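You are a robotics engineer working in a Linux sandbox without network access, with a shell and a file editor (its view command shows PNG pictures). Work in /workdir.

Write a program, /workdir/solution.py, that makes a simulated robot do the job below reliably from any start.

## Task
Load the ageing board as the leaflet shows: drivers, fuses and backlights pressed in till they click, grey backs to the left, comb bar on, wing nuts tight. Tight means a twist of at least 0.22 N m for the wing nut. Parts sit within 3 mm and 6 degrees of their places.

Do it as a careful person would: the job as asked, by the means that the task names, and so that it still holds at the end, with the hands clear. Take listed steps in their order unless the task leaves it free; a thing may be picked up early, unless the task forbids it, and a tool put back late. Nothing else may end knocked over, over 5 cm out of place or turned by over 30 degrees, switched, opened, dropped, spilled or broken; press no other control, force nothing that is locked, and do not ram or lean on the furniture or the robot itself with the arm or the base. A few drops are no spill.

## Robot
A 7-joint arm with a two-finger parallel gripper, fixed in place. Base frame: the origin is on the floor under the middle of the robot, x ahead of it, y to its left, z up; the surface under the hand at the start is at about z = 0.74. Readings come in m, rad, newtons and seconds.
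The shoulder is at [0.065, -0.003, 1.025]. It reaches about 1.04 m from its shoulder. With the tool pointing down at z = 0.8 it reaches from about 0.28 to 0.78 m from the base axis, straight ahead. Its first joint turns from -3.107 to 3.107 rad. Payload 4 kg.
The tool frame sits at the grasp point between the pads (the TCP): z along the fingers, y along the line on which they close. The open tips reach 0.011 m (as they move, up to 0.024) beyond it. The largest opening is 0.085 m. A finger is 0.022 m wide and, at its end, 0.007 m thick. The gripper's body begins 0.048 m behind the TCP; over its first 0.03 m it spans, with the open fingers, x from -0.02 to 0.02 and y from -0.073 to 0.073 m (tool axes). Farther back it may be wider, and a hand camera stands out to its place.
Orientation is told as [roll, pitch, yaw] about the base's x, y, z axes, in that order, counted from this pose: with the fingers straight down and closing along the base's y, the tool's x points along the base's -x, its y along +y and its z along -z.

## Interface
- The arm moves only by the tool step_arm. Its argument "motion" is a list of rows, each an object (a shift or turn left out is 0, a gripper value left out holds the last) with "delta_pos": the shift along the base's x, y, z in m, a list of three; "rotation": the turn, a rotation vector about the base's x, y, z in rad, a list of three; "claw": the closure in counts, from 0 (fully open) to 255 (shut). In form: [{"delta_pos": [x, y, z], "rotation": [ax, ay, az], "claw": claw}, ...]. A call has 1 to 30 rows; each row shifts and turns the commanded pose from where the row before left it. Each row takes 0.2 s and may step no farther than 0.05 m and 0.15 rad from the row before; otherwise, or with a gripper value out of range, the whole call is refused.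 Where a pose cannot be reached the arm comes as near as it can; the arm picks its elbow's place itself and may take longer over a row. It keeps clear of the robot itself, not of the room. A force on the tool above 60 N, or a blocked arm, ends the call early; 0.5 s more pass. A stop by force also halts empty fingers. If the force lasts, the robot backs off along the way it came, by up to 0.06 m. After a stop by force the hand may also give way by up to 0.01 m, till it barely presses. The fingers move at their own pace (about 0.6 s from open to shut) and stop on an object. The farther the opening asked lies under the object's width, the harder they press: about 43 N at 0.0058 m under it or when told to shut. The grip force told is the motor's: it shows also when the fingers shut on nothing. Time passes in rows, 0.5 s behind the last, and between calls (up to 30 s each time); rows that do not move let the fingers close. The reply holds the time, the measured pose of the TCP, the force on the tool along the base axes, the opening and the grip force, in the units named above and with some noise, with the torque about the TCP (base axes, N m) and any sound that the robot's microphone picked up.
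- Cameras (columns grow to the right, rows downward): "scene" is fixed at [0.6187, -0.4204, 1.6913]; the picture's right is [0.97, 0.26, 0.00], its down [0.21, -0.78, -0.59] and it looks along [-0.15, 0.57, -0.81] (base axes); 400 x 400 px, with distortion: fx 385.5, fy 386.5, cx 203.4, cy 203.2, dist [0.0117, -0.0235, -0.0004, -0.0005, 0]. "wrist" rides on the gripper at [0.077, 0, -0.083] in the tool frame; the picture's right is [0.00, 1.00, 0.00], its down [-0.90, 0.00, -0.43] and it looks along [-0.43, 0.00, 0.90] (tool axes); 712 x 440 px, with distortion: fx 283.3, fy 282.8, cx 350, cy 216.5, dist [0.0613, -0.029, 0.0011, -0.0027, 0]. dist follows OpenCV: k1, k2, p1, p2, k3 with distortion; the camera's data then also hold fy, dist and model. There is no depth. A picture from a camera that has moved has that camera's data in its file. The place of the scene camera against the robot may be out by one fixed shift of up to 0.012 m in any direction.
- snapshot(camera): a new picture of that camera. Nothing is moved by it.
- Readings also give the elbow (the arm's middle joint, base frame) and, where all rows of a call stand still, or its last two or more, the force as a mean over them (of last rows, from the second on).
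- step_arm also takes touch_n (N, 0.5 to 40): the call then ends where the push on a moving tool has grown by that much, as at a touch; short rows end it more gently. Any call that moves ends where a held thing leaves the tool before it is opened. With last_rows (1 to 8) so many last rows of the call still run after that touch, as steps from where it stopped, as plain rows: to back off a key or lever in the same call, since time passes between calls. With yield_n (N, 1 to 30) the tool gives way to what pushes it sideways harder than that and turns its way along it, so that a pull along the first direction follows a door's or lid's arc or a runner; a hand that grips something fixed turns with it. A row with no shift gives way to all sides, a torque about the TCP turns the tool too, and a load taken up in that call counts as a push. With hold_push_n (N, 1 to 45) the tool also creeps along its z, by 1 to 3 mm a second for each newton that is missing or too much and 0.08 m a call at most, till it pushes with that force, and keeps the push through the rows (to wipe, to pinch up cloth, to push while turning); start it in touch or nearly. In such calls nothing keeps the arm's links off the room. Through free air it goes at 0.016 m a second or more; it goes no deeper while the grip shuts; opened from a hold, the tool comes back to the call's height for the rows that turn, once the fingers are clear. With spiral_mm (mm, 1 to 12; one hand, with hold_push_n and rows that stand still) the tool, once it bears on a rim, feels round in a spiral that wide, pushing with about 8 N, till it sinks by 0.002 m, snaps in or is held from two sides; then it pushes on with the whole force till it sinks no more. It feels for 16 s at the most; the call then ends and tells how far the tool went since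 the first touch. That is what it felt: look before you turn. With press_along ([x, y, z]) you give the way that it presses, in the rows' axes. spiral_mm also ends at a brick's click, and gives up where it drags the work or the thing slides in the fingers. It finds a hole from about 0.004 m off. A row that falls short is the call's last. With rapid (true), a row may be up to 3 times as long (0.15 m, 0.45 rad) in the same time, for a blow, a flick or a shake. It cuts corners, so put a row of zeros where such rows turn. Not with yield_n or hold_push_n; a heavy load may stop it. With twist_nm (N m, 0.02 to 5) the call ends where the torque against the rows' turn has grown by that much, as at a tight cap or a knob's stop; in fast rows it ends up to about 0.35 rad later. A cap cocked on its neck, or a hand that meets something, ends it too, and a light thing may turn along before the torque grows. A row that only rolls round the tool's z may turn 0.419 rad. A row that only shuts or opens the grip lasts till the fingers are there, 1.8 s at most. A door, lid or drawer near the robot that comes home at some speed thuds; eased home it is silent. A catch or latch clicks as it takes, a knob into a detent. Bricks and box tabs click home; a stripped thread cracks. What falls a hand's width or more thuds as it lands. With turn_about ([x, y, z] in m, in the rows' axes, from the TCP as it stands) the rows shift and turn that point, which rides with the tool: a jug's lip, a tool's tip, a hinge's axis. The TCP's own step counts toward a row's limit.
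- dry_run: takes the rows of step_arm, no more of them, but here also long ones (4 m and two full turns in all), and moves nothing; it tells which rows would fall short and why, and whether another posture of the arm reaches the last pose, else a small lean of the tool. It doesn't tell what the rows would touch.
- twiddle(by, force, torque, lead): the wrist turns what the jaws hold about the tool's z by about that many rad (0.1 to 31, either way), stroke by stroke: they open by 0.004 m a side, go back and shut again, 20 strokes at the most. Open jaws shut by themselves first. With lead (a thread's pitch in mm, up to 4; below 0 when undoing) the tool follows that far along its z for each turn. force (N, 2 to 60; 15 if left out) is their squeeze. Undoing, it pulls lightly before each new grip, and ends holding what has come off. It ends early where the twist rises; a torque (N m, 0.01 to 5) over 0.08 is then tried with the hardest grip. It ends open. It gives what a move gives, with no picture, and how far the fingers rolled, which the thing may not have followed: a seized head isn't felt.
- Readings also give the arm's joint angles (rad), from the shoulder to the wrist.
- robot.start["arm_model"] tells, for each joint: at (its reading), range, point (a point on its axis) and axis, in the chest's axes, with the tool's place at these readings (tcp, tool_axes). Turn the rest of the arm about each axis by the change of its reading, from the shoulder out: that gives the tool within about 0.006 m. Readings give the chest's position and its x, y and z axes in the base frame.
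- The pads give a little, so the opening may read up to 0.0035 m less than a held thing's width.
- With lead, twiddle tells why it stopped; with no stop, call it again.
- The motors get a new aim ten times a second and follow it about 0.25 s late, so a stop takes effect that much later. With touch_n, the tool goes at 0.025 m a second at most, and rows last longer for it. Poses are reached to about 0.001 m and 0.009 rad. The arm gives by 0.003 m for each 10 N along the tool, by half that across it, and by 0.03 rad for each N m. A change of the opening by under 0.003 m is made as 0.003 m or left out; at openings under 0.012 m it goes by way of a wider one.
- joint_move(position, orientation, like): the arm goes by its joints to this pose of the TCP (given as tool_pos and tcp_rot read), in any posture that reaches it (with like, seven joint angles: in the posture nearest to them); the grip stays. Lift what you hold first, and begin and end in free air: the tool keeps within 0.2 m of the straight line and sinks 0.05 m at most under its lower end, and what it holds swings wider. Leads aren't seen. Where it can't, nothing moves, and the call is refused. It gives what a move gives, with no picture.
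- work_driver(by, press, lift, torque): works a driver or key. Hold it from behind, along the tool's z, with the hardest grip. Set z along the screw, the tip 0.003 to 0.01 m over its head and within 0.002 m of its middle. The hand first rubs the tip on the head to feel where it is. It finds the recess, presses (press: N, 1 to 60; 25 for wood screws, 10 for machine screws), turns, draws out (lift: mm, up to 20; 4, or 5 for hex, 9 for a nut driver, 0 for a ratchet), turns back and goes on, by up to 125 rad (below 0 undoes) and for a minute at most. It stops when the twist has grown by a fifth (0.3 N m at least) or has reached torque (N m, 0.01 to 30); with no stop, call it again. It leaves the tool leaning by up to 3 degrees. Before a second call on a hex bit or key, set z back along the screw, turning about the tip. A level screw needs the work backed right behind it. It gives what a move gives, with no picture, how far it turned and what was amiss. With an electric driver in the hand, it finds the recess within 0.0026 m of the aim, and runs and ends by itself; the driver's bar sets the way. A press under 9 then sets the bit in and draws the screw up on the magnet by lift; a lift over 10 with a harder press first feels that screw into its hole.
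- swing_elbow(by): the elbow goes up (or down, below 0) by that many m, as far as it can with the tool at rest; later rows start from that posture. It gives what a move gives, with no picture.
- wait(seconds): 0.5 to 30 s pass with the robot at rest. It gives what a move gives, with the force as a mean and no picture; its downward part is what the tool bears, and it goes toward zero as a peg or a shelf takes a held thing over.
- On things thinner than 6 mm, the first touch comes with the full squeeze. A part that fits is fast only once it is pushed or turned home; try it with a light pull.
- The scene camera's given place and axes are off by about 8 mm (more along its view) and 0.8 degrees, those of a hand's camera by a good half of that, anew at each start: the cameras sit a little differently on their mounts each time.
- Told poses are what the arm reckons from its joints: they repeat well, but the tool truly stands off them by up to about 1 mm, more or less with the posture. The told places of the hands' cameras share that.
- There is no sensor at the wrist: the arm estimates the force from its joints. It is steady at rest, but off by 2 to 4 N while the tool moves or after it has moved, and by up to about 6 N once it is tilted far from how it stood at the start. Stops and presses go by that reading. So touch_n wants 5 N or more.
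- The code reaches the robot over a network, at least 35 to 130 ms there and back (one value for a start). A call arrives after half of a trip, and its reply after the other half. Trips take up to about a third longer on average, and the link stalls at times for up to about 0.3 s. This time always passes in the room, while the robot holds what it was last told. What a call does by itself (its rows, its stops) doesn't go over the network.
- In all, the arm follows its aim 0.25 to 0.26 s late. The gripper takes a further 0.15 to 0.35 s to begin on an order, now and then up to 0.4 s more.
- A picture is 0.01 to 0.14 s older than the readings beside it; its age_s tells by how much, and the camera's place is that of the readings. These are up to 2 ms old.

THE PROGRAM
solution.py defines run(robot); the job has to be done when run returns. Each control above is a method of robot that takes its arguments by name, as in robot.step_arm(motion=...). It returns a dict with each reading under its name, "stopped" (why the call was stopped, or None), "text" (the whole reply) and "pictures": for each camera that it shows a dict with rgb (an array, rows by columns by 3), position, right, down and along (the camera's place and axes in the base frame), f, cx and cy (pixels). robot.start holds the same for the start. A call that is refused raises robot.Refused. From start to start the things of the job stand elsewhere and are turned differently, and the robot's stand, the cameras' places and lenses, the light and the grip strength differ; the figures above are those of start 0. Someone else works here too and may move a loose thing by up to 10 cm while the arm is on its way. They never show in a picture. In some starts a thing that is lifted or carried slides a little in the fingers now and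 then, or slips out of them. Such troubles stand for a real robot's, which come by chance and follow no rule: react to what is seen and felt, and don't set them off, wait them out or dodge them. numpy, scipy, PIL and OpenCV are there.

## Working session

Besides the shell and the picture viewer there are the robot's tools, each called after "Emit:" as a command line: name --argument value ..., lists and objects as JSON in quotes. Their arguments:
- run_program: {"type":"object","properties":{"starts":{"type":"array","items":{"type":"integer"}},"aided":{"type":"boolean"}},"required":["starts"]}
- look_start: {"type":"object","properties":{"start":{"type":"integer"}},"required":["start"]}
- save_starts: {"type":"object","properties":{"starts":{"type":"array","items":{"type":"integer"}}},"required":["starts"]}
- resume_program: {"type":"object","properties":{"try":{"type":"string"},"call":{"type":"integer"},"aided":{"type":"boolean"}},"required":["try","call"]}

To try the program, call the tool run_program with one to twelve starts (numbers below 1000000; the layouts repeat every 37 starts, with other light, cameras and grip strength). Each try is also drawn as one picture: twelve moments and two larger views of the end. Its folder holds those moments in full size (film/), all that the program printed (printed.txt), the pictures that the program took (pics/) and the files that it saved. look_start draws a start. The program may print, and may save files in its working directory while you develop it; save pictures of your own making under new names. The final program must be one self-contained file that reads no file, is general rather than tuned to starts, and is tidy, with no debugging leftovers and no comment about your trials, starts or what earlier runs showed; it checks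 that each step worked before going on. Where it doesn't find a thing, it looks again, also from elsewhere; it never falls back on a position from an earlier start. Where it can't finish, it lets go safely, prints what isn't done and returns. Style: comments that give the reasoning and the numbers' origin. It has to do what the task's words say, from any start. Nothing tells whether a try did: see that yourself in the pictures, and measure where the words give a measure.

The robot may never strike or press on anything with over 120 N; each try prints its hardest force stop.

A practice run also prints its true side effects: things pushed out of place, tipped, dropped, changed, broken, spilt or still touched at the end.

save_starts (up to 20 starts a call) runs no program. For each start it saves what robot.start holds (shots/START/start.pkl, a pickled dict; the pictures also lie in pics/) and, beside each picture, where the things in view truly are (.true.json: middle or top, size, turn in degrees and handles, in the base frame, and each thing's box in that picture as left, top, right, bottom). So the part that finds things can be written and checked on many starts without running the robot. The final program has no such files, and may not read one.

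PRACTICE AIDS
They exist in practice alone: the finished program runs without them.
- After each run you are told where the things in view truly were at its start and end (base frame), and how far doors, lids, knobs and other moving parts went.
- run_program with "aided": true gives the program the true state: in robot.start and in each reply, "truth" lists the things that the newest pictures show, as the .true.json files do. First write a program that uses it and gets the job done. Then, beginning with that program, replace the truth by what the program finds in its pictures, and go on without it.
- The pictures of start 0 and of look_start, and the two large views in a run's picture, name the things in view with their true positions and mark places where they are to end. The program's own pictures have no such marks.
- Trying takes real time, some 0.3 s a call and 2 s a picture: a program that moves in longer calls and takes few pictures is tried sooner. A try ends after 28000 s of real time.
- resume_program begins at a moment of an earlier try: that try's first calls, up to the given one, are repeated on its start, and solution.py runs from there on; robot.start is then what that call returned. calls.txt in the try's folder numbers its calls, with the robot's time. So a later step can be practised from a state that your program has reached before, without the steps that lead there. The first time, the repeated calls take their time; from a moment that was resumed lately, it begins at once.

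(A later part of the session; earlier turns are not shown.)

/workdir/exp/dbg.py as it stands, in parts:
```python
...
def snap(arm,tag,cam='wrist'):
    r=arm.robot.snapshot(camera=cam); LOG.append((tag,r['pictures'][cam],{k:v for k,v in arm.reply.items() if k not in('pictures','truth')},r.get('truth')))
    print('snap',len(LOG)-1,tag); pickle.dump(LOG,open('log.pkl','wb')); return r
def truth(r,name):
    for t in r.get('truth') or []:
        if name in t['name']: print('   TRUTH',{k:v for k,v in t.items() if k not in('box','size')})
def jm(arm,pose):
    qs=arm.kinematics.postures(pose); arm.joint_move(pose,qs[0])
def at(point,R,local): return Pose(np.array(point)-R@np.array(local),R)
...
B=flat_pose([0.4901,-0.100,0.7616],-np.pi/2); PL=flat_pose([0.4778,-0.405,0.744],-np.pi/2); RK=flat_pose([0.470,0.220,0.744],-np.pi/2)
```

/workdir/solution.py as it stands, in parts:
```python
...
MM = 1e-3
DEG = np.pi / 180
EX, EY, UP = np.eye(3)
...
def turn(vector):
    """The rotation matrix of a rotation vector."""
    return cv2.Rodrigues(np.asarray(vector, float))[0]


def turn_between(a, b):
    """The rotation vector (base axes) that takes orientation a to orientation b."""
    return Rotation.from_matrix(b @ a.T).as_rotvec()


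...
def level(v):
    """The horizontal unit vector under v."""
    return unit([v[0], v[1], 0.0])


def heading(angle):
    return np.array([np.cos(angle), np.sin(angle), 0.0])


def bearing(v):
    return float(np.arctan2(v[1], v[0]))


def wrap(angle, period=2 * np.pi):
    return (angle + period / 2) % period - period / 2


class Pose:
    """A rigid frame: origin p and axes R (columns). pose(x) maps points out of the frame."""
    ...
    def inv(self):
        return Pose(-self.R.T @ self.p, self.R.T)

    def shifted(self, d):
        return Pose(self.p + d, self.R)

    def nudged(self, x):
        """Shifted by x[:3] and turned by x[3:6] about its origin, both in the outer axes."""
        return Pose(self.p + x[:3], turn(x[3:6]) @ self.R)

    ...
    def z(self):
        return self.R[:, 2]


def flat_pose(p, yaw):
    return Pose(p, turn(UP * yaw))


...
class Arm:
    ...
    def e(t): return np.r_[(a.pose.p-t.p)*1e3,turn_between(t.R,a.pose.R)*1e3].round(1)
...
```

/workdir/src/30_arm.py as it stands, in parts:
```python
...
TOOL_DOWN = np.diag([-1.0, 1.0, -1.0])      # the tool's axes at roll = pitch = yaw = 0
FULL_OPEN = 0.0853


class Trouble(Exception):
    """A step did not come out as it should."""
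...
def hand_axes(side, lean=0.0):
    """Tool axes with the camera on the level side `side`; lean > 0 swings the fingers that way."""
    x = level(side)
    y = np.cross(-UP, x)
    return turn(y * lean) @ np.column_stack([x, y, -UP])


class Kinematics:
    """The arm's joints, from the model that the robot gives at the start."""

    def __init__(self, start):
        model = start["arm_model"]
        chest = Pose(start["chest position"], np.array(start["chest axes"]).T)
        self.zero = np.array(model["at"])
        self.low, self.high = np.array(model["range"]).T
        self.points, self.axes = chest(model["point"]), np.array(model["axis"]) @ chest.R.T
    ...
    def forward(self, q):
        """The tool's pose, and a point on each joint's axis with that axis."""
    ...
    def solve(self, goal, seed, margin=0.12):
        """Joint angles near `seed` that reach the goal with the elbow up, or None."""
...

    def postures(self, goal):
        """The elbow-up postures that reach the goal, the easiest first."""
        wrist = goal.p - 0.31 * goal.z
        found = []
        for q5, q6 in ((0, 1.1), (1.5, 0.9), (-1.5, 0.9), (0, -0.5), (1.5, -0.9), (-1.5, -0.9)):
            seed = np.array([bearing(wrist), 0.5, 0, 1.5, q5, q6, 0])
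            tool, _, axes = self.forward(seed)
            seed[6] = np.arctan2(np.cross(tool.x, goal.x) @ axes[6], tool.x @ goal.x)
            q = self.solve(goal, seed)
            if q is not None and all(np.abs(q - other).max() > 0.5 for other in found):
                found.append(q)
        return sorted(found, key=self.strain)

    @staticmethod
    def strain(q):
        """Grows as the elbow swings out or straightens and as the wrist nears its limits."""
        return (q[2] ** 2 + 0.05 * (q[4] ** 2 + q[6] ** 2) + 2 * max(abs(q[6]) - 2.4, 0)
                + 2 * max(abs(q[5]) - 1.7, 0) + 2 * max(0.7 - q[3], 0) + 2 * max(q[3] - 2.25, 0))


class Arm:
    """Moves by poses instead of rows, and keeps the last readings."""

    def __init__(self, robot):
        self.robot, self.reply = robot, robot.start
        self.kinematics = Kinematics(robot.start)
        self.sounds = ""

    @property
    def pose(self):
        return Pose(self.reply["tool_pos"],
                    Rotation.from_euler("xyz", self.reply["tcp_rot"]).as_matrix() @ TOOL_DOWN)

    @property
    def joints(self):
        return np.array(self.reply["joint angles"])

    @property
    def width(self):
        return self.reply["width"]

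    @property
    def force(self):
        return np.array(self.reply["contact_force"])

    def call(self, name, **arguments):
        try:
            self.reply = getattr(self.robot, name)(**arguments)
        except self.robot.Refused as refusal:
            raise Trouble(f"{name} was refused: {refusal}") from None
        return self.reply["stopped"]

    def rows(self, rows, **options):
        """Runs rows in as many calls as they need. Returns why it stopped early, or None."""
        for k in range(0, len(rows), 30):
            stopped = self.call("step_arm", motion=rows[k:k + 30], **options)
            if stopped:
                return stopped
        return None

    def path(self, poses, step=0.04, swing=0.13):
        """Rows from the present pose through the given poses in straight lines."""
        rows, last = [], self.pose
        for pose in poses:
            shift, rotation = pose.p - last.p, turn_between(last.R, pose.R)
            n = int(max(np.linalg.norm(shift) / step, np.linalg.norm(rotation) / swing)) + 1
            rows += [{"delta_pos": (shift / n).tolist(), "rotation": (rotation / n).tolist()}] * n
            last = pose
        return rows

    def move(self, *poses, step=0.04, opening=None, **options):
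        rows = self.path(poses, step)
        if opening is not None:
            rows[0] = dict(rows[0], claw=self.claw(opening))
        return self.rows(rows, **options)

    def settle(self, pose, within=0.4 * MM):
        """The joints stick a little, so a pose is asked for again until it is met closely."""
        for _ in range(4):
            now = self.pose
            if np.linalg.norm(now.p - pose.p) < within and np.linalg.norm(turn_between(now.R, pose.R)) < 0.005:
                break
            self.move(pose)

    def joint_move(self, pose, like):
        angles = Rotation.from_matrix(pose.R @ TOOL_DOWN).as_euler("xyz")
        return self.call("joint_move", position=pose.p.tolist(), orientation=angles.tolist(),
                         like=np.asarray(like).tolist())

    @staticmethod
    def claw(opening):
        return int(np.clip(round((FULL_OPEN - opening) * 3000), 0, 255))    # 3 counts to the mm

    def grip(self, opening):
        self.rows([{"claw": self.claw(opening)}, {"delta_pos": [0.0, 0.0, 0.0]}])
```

View /workdir/v/a.png

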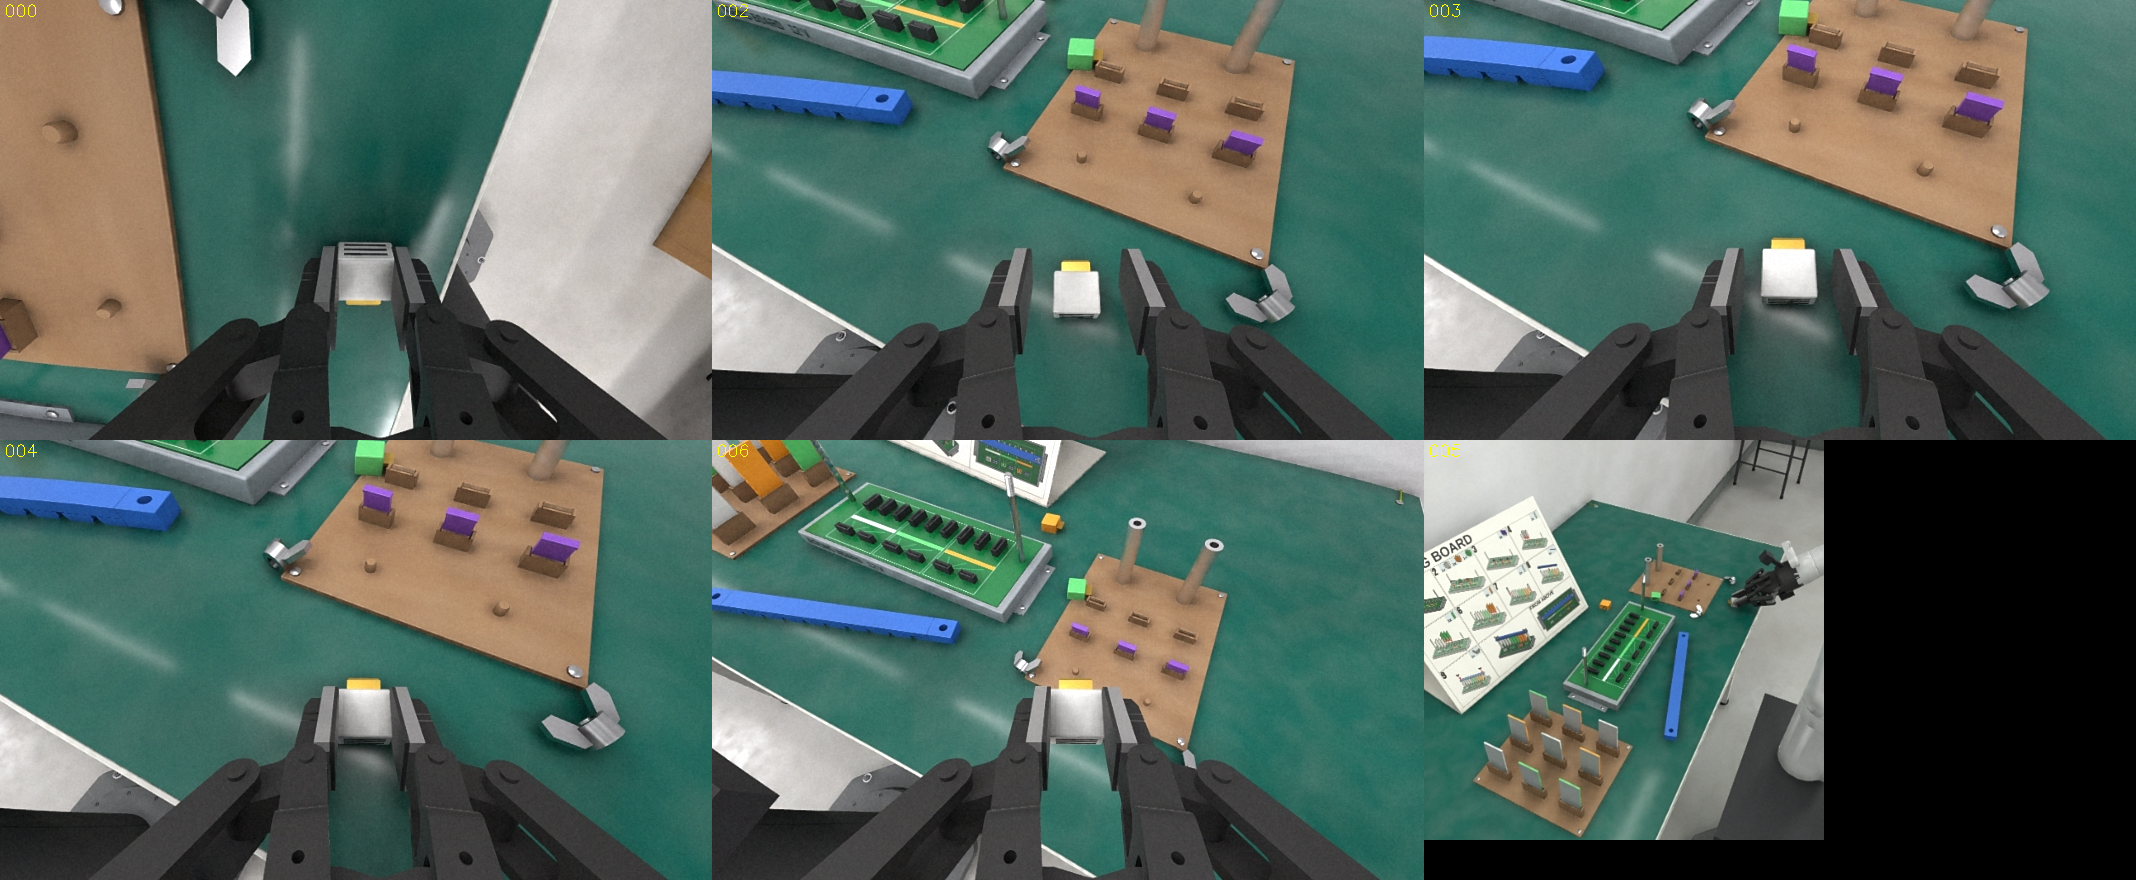

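```bash
cd /workdir
python3 - <<'EOF'
s=open('/workdir/src/30_arm.py').read()
a=s.index("    def postures(self, goal):"); b=s.index("    @staticmethod\n    def strain")
s=s[:a]+'''    def posture(self, goal):
        """The elbow-up posture that reaches the goal, or None. It is found by leaning the hand
        over from straight down, so that the wrist never has to flip."""
        yaw, lean, rest = stance(goal)
        wrist = goal.p - WRIST * goal.z
        if not 0.24 < np.linalg.norm(wrist - self.points[1]) < 0.73:    # upper arm 0.42, forearm 0.314
            return None
        q = np.array([bearing(wrist), 0.5, 0, 1.5, 0, 1.1, 0])
        tool, _, axes = self.forward(q)
        q[6] = np.arctan2(np.cross(tool.x, heading(yaw)) @ axes[6], tool.x @ heading(yaw))
        for share in np.linspace(0, 1, 1 + int(np.ceil(abs(lean) / 0.2))) if abs(lean) > 0.01 else (1.0,):
            R = hand_axes(heading(yaw), share * lean) @ rest
            q = self.solve(Pose(wrist + WRIST * R[:, 2], R), q)
            if q is None:
                return None
        return q

'''+s[b:]
s=s.replace('''FULL_OPEN = 0.0853
''','''FULL_OPEN = 0.0853
WRIST = 0.31                                # from the TCP back to where the wrist bends (arm_model)
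CAMERA = np.array([0.077, 0.0, -0.083])     # the hand camera's place in the tool frame
''')
s=s.replace('''class Kinematics:''','''def stance(pose):
    """The yaw and lean of hand_axes that come nearest to the pose, and the turn left over."""
    side = level(np.cross(pose.y, -UP))
    lean = np.arctan2(pose.z @ side, -pose.z[2])
    return bearing(side), lean, hand_axes(side, lean).T @ pose.R


def sweep(a, b, step=0.045, swing=0.14):
    """Poses on the way from a to b. The hand yaws the way round that keeps its camera from
    passing the robot's side, where the last joint ends."""
    ends = []
    for pose in (a, b):
        yaw, lean, rest = stance(pose)
        out = bearing(pose.p - WRIST * pose.z)
        ends.append(np.concatenate([pose.p, [out + wrap(yaw - out), lean], Rotation.from_matrix(rest).as_rotvec()]))
    d = ends[1] - ends[0]
    n = int(max(np.linalg.norm(d[:3]) / step, (np.hypot(d[3], d[4]) + np.linalg.norm(d[5:])) / swing)) + 1
    return [Pose(e[:3], hand_axes(heading(e[3]), e[4]) @ turn(e[5:])) for e in np.linspace(*ends, n + 1)[1:]]


class Kinematics:''')
a=s.index("class Arm:")
s=s[:a]+'''class Arm:
    """Moves by poses instead of rows, and keeps the last readings.

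    The arm follows its commanded pose with a dead band of 1 mm and 0.009 rad. Rows are counted
    from that commanded pose, so it is tracked here as `aim`; counting from the measured pose
    would add the dead band twice.
    """

    def __init__(self, robot):
        self.robot, self.reply = robot, robot.start
        self.kinematics = Kinematics(robot.start)
        self.aim = self.pose

    @property
    def pose(self):
        return Pose(self.reply["tool_pos"],
                    Rotation.from_euler("xyz", self.reply["tcp_rot"]).as_matrix() @ TOOL_DOWN)

    @property
    def joints(self):
        return np.array(self.reply["joint angles"])

    @property
    def width(self):
        return self.reply["width"]

    @property
    def force(self):
        return np.array(self.reply.get("mean force", self.reply["contact_force"]))

    def call(self, name, **arguments):
        try:
            self.reply = getattr(self.robot, name)(**arguments)
        except self.robot.Refused as refusal:
            raise Trouble(f"{name} was refused: {refusal}") from None
        return self.reply["stopped"]

    def rows(self, rows, **options):
        """Runs rows in as many calls as they need. Returns why it stopped early, or None."""
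        for k in range(0, len(rows), 30):
            for row in rows[k:k + 30]:
                self.aim = self.aim.nudged(row.get("delta_pos", [0.0] * 3) + row.get("rotation", [0.0] * 3))
            stopped = self.call("step_arm", motion=rows[k:k + 30], **options)
            off = np.concatenate([self.pose.p - self.aim.p, turn_between(self.aim.R, self.pose.R)])
            if stopped or "hold_push_n" in options or np.linalg.norm(off[:3]) > 4 * MM:
                self.aim = self.pose
            elif any(np.any(row.get("delta_pos", 0)) for row in rows):
                self.aim = self.aim.nudged(0.25 * off)      # follows a slow drift, not the dead band
            if stopped:
                return stopped
        return None

    def path(self, poses, step=0.048, swing=0.148):
        """Rows from the commanded pose through the given poses in straight lines."""
        rows, last = [], self.aim
        for pose in poses:
            shift, rotation = pose.p - last.p, turn_between(last.R, pose.R)
            n = int(max(np.linalg.norm(shift) / step, np.linalg.norm(rotation) / swing)) + 1
            rows += [{"delta_pos": (shift / n).tolist(), "rotation": (rotation / n).tolist()}] * n
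            last = pose
        return rows

    def move(self, *poses, step=0.048, opening=None, **options):
        rows = self.path(poses, step)
        if opening is not None:
            rows[0] = dict(rows[0], claw=self.claw(opening))
        return self.rows(rows, **options)

    def joint_move(self, pose, like):
        angles = Rotation.from_matrix(pose.R @ TOOL_DOWN).as_euler("xyz")
        self.call("joint_move", position=pose.p.tolist(), orientation=angles.tolist(), like=like.tolist())
        self.aim = self.pose

    @staticmethod
    def claw(opening):
        return int(np.clip(round((FULL_OPEN - opening) * 3000), 0, 255))    # 3 counts to the mm

    def grip(self, opening):
        self.rows([{"claw": self.claw(opening)}, {"delta_pos": [0.0, 0.0, 0.0]}])
'''
open('/workdir/src/30_arm.py','w').write(s)
s=open('/workdir/exp/dbg.py').read()
s=s.replace("qs=arm.kinematics.postures(pose); arm.joint_move(pose,qs[0])","arm.joint_move(pose,arm.kinematics.posture(pose))\ndef tv(arm,pose,**k):\n    print('  want q',arm.kinematics.posture(pose)); arm.move(*sweep(arm.aim,pose),**k); print('  got q',arm.joints)")
s=s.replace("known=(","known=('mean force',")+"np.set_printoptions(suppress=True,precision=2)\n"
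open('/workdir/exp/dbg.py','w').write(s)
EOF
cat > exp/e5.py <<'EOF'
ST=[{'delta_pos':[0,0,0]}]
def press(a,name):
    r=snap(a,'in'); truth(r,name)
    for f in(10,18,26,34,42):
        a.rows(ST*5,hold_push_n=f)
    r=snap(a,'pressed'); truth(r,name)
    a.rows(ST*3)
    a.rows([{'delta_pos':[0,0,0.004]}]+ST*3)
    a.rows([{'delta_pos':[0,0,0.004]}]+ST*3)
    a.rows([{'delta_pos':[0,0,0.004]}]+ST*3)
def run(robot):
    a=Arm(robot)
    c=np.array([0.288,-0.4024,0.747]); blade=heading((8.165+90)*DEG)
    g=at(c-UP*0.005,hand_axes(-blade),[0,0,0.024]); jm(a,g.shifted(UP*0.12)); a.move(g.shifted(UP*0.02),opening=0.04); a.move(g,step=0.01,touch_n=6); a.grip(0)
    held=a.pose.inv()@Pose(c,hand_axes(blade))
    c=np.array([0.31,-0.40,0.747]); blade=heading(25*DEG); g=Pose(c,hand_axes(blade))@held.inv()
    a.move(a.aim.shifted(UP*0.03),g.shifted(UP*0.03)); a.move(g.shifted(-UP*0.002),step=0.01,touch_n=6); a.grip(0.04); a.move(g.shifted(UP*0.12))
    R=hand_axes(blade,55*DEG); g=at(c-blade*0.002,R,[-0.006,0,0.0195])
    tv(a,g.shifted(UP*0.12)); a.move(g.shifted(UP*0.03)); snap(a,'pre')
    a.move(g,step=0.01,touch_n=6); a.grip(0)
    zz=-blade; D=Pose(c,np.column_stack([np.cross(UP,zz),UP,zz])); held=a.pose.inv()@D
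    a.move(g.shifted(UP*0.15))
    for yaw in(0,np.pi):
        T=PL@flat_pose(np.array([55,18,10+11])*MM,yaw)@held.inv()
        if T.z@PL.y>0: goal=T
    tv(a,goal.shifted(UP*0.14)); snap(a,'over'); h=goal.shifted(UP*0.011); a.move(h.shifted(UP*0.02)); a.move(h,step=0.01); r=snap(a,'hover'); truth(r,'white driver'); snap(a,'s','scene')
    a.move(goal.shifted(-UP*0.003),step=0.003,touch_n=6); r=snap(a,'in'); truth(r,'white driver'); print(goal.p*1e3)
    a.grip(0.04); a.move(a.aim.shifted(-goal.z*0.04)); r=snap(a,'rel'); truth(r,'white driver'); a.move(a.aim.shifted(UP*0.1))
    c=PL(np.array([55,18,21])*MM); R=hand_axes(PL.x); g=at(c-UP*0.005,R,[0,0,0.024])
    tv(a,g.shifted(UP*0.12)); a.move(g.shifted(UP*0.03),opening=0.026); r=snap(a,'pre2'); truth(r,'white driver'); a.move(g,step=0.01,touch_n=6); a.grip(0)
    held=a.pose.inv()@flat_pose(c,-np.pi/2)
    a.move(g.shifted(UP*0.14)); snap(a,'lift2')
    goal=B@Pose(np.array([-95,-37,10+11])*MM)@held.inv()
    tv(a,goal.shifted(UP*0.12)); h=goal.shifted(UP*0.011); a.move(h); r=snap(a,'hover2'); truth(r,'white driver'); print(goal.p*1e3)
    a.move(goal.shifted(-UP*0.004),step=0.003,touch_n=6); press(a,'white driver')
    a.grip(0.026); a.move(a.aim.shifted(UP*0.04));  r=snap(a,'done'); truth(r,'white driver'); a.move(a.aim.shifted(UP*0.09))
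    # fuse
    c=PL(np.array([55,-32,13])*MM); g=at(c+UP*0.0005,hand_axes(PL.x),[0,0,0.024])
    tv(a,g.shifted(UP*0.15),opening=0.018); a.move(g.shifted(UP*0.03)); snap(a,'fpre'); a.move(g,step=0.01,touch_n=6); a.grip(0); snap(a,'fgrip')
    held=a.pose.inv()@flat_pose(PL(np.array([55,-32,3])*MM),-np.pi/2)
    a.move(g.shifted(UP*0.15)); r=snap(a,'flift'); truth(r,'fuse')
    goal=B@Pose(np.array([-59,-37,2])*MM)@held.inv()
    tv(a,goal.shifted(UP*0.12)); h=goal.shifted(UP*0.011); a.move(h); r=snap(a,'fhover'); truth(r,'fuse'); print(goal.p*1e3)
    a.move(goal.shifted(-UP*0.004),step=0.003,touch_n=6); press(a,'fuse')
    a.grip(0.018); a.move(a.aim.shifted(UP*0.04));  r=snap(a,'fdone'); truth(r,'fuse'); a.move(a.aim.shifted(UP*0.11))
    # backlight by its edges, to see its face
    c=RK(np.array([65,-75,85])*MM); g=at(c-UP*0.015,hand_axes(PL.x),[0,0,0.023])
    tv(a,g.shifted(UP*0.12),opening=0.05); a.move(g.shifted(UP*0.03)); a.move(g,step=0.01,touch_n=6); a.grip(0); a.move(g.shifted(UP*0.06)); snap(a,'face'); snap(a,'s','scene')
    a.move(g.shifted(UP*0.003),step=0.01,touch_n=6);  a.grip(0.05); a.move(g.shifted(UP*0.06))
EOF
cat src/*.py exp/dbg.py exp/e5.py > solution.py
```

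```text
(no output)
```

Emit:
run_program --starts '[6]' --aided true

```text
start 6: the program ran to its end; ended at 127 s after 89 calls; force stops 0; side effects: none; picture: runs/009_start6/film.png
truly, at the start (base frame, m): blue comb bar middle [0.344, -0.072, 0.747], turned -74.0 degrees; silver spacer tube middle [0.552, -0.365, 0.785], turned -90.0 degrees; silver spacer tube middle [0.552, -0.445, 0.785], turned -90.0 degrees; white plug-in backlight middle [0.47, 0.221, 0.786], turned -90.0 degrees; white plug-in backlight middle [0.545, 0.284, 0.786], turned -90.0 degrees; white plug-in backlight middle [0.395, 0.154, 0.786], turned -90.0 degrees; green plug-in backlight middle [0.395, 0.284, 0.786], turned -90.0 degrees; green plug-in backlight middle [0.545, 0.154, 0.786], turned -90.0 degrees; green plug-in backlight middle [0.47, 0.286, 0.786], turned -90.0 degrees; orange plug-in backlight middle [0.545, 0.219, 0.786], turned -90.0 degrees; orange plug-in backlight middle [0.47, 0.154, 0.786], turned -90.0 degrees; orange plug-in backlight middle [0.395, 0.219, 0.786], turned -90.0 degrees; green driver block middle [0.506, -0.323, 0.751], turned -161.0 degrees; orange driver block middle [0.609, -0.234, 0.747], turned -172.0 degrees; white driver block middle [0.287, -0.398, 0.747], turned 8.0 degrees; purple fuse middle [0.445, -0.35, 0.757], turned -90.0 degrees
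truly, at the end (base frame, m): blue comb bar middle [0.344, -0.072, 0.747], turned -74.0 degrees; silver spacer tube middle [0.552, -0.365, 0.785], turned -90.0 degrees; silver spacer tube middle [0.552, -0.445, 0.785], turned -90.0 degrees; white plug-in backlight middle [0.47, 0.221, 0.786], turned -90.0 degrees; white plug-in backlight middle [0.545, 0.284, 0.786], turned -90.0 degrees; white plug-in backlight middle [0.395, 0.153, 0.786], turned -90.0 degrees; green plug-in backlight middle [0.395, 0.284, 0.786], turned -90.0 degrees; green plug-in backlight middle [0.545, 0.154, 0.786], turned -90.0 degrees; green plug-in backlight middle [0.47, 0.286, 0.786], turned -90.0 degrees; orange plug-in backlight middle [0.545, 0.219, 0.786], turned -90.0 degrees; orange plug-in backlight middle [0.47, 0.154, 0.786], turned -90.0 degrees; orange plug-in backlight middle [0.395, 0.219, 0.786], turned -90.0 degrees; green driver block middle [0.506, -0.323, 0.751], turned -161.0 degrees; wing nut middle [0.385, -0.311, 0.749], turned 77.0 degrees; wing nut middle [0.35, -0.49, 0.748], turned 147.0 degrees; ageing leaflet middle [0.768, -0.009, 0.873], turned -98.0 degrees
001, 1.572] F=[-6.8, -1.6, 17.3] T=0.02 w=5.2 g=41 q   
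  step{'hold_push_n': 26} t=100.0 p=[452.7, -41.0, 799.5] r=[0.004, -0.005, 1.572] F=[-8.7, -1.1, 25.8] T=0.02 w=5.2 g=41 q  ['heard: snap'] ['heard']
  step{'hold_push_n': 34} t=101.6 p=[452.7, -41.0, 799.5] r=[0.004, -0.003, 1.572] F=[-10.9, -1.0, 35.1] T=0.01 w=5.2 g=40 q   
  step{'hold_push_n': 42} t=103.2 p=[452.7, -40.8, 798.8] r=[0.002, -0.002, 1.572] F=[-12.8, -0.5, 41.4] T=-0.02 w=5.2 g=41 q   
snap 17 pressed
   TRUTH {'name': 'purple fuse', 'centre': [0.452, -0.041, 0.775], 'yaw': -90.0, 'tilt': 2, 'foot_top_z': [0.765, 0.785]}
  step t=104.7 p=[452.7, -40.8, 798.8] r=[0.002, -0.002, 1.572] F=[-12.8, -0.6, 41.3] T=-0.02 w=5.2 g=42 q   
  step t=106.1 p=[452.7, -40.8, 798.8] r=[0.004, -0.002, 1.572] F=[-11.0, -0.2, 31.7] T=0.0 w=5.2 g=42 q   
  step t=107.5 p=[452.7, -40.8, 798.8] r=[0.004, -0.002, 1.572] F=[-9.5, -0.1, 24.9] T=0.0 w=5.2 g=42 q   
  step t=109.0 p=[452.7, -40.8, 798.8] r=[0.004, -0.002, 1.571] F=[-7.3, -0.2, 15.6] T=0.0 w=5.2 g=41 q   
  step t=111.6 p=[452.8, -39.8, 798.9] r=[0.002, -0.004, 1.571] F=[-1.1, -1.2, -0.4] T=0.02 w=17.9 g=0 q   
  step t=112.4 p=[453.5, -41.0, 833.5] r=[0.0, -0.002, 1.571] F=[-1.9, -2.1, -1.2] T=0.04 w=17.9 g=0 q   
snap 18 fdone
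   TRUTH {'name': 'purple fuse', 'centre': [0.452, -0.041, 0.775], 'yaw': -90.0, 'tilt': 1, 'foot_top_z': [0.765, 0.785]}
  step t=113.8 p=[453.4, -40.3, 943.9] r=[-0.002, -0.001, 1.571] F=[1.1, -2.7, 0.4] T=-0.07 w=17.9 g=0 q   
  want q [ 0.42  0.25 -0.01  1.88  0.    1.01 -2.01]
  step t=115.6 p=[394.7, 155.8, 956.6] r=[0.0, -0.001, 1.571] F=[-1.6, -1.6, 0.8] T=0.0 w=49.9 g=0 q   
  got q [-0.12  0.33 -0.71  1.87  0.24  1.04 -2.26]
  step t=116.7 p=[394.4, 155.5, 866.9] r=[0.01, 0.0, 1.571] F=[0.8, -0.8, 2.0] T=0.05 w=49.9 g=0 q   
  step{'touch_n': 6} t=118.5 p=[394.6, 155.5, 837.3] r=[0.009, 0.0, 1.571] F=[0.1, -1.7, -0.8] T=-0.07 w=49.9 g=0 q   
  step t=120.4 p=[395.3, 155.7, 837.3] r=[0.002, -0.007, 1.571] F=[-0.2, 0.2, -1.0] T=-0.06 w=38.0 g=44 q   
  step t=121.6 p=[394.7, 154.6, 897.6] r=[0.002, -0.002, 1.571] F=[0.6, -0.4, 0.2] T=-0.05 w=38.0 g=44 q   
snap 19 face
snap 20 s
  step{'touch_n': 6} t=124.9 p=[395.1, 155.6, 839.5] r=[0.002, -0.002, 1.573] F=[-0.6, -0.9, 1.5] T=-0.01 w=38.0 g=44 q   
  step t=126.1 p=[394.7, 155.4, 840.0] r=[0.002, -0.004, 1.571] F=[-0.1, -1.2, 1.6] T=-0.08 w=49.7 g=0 q   
  step t=127.1 p=[394.3, 154.5, 897.3] r=[0.0, -0.004, 1.571] F=[-0.4, -1.6, -0.5] T=-0.15 w=49.7 g=0 q
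```

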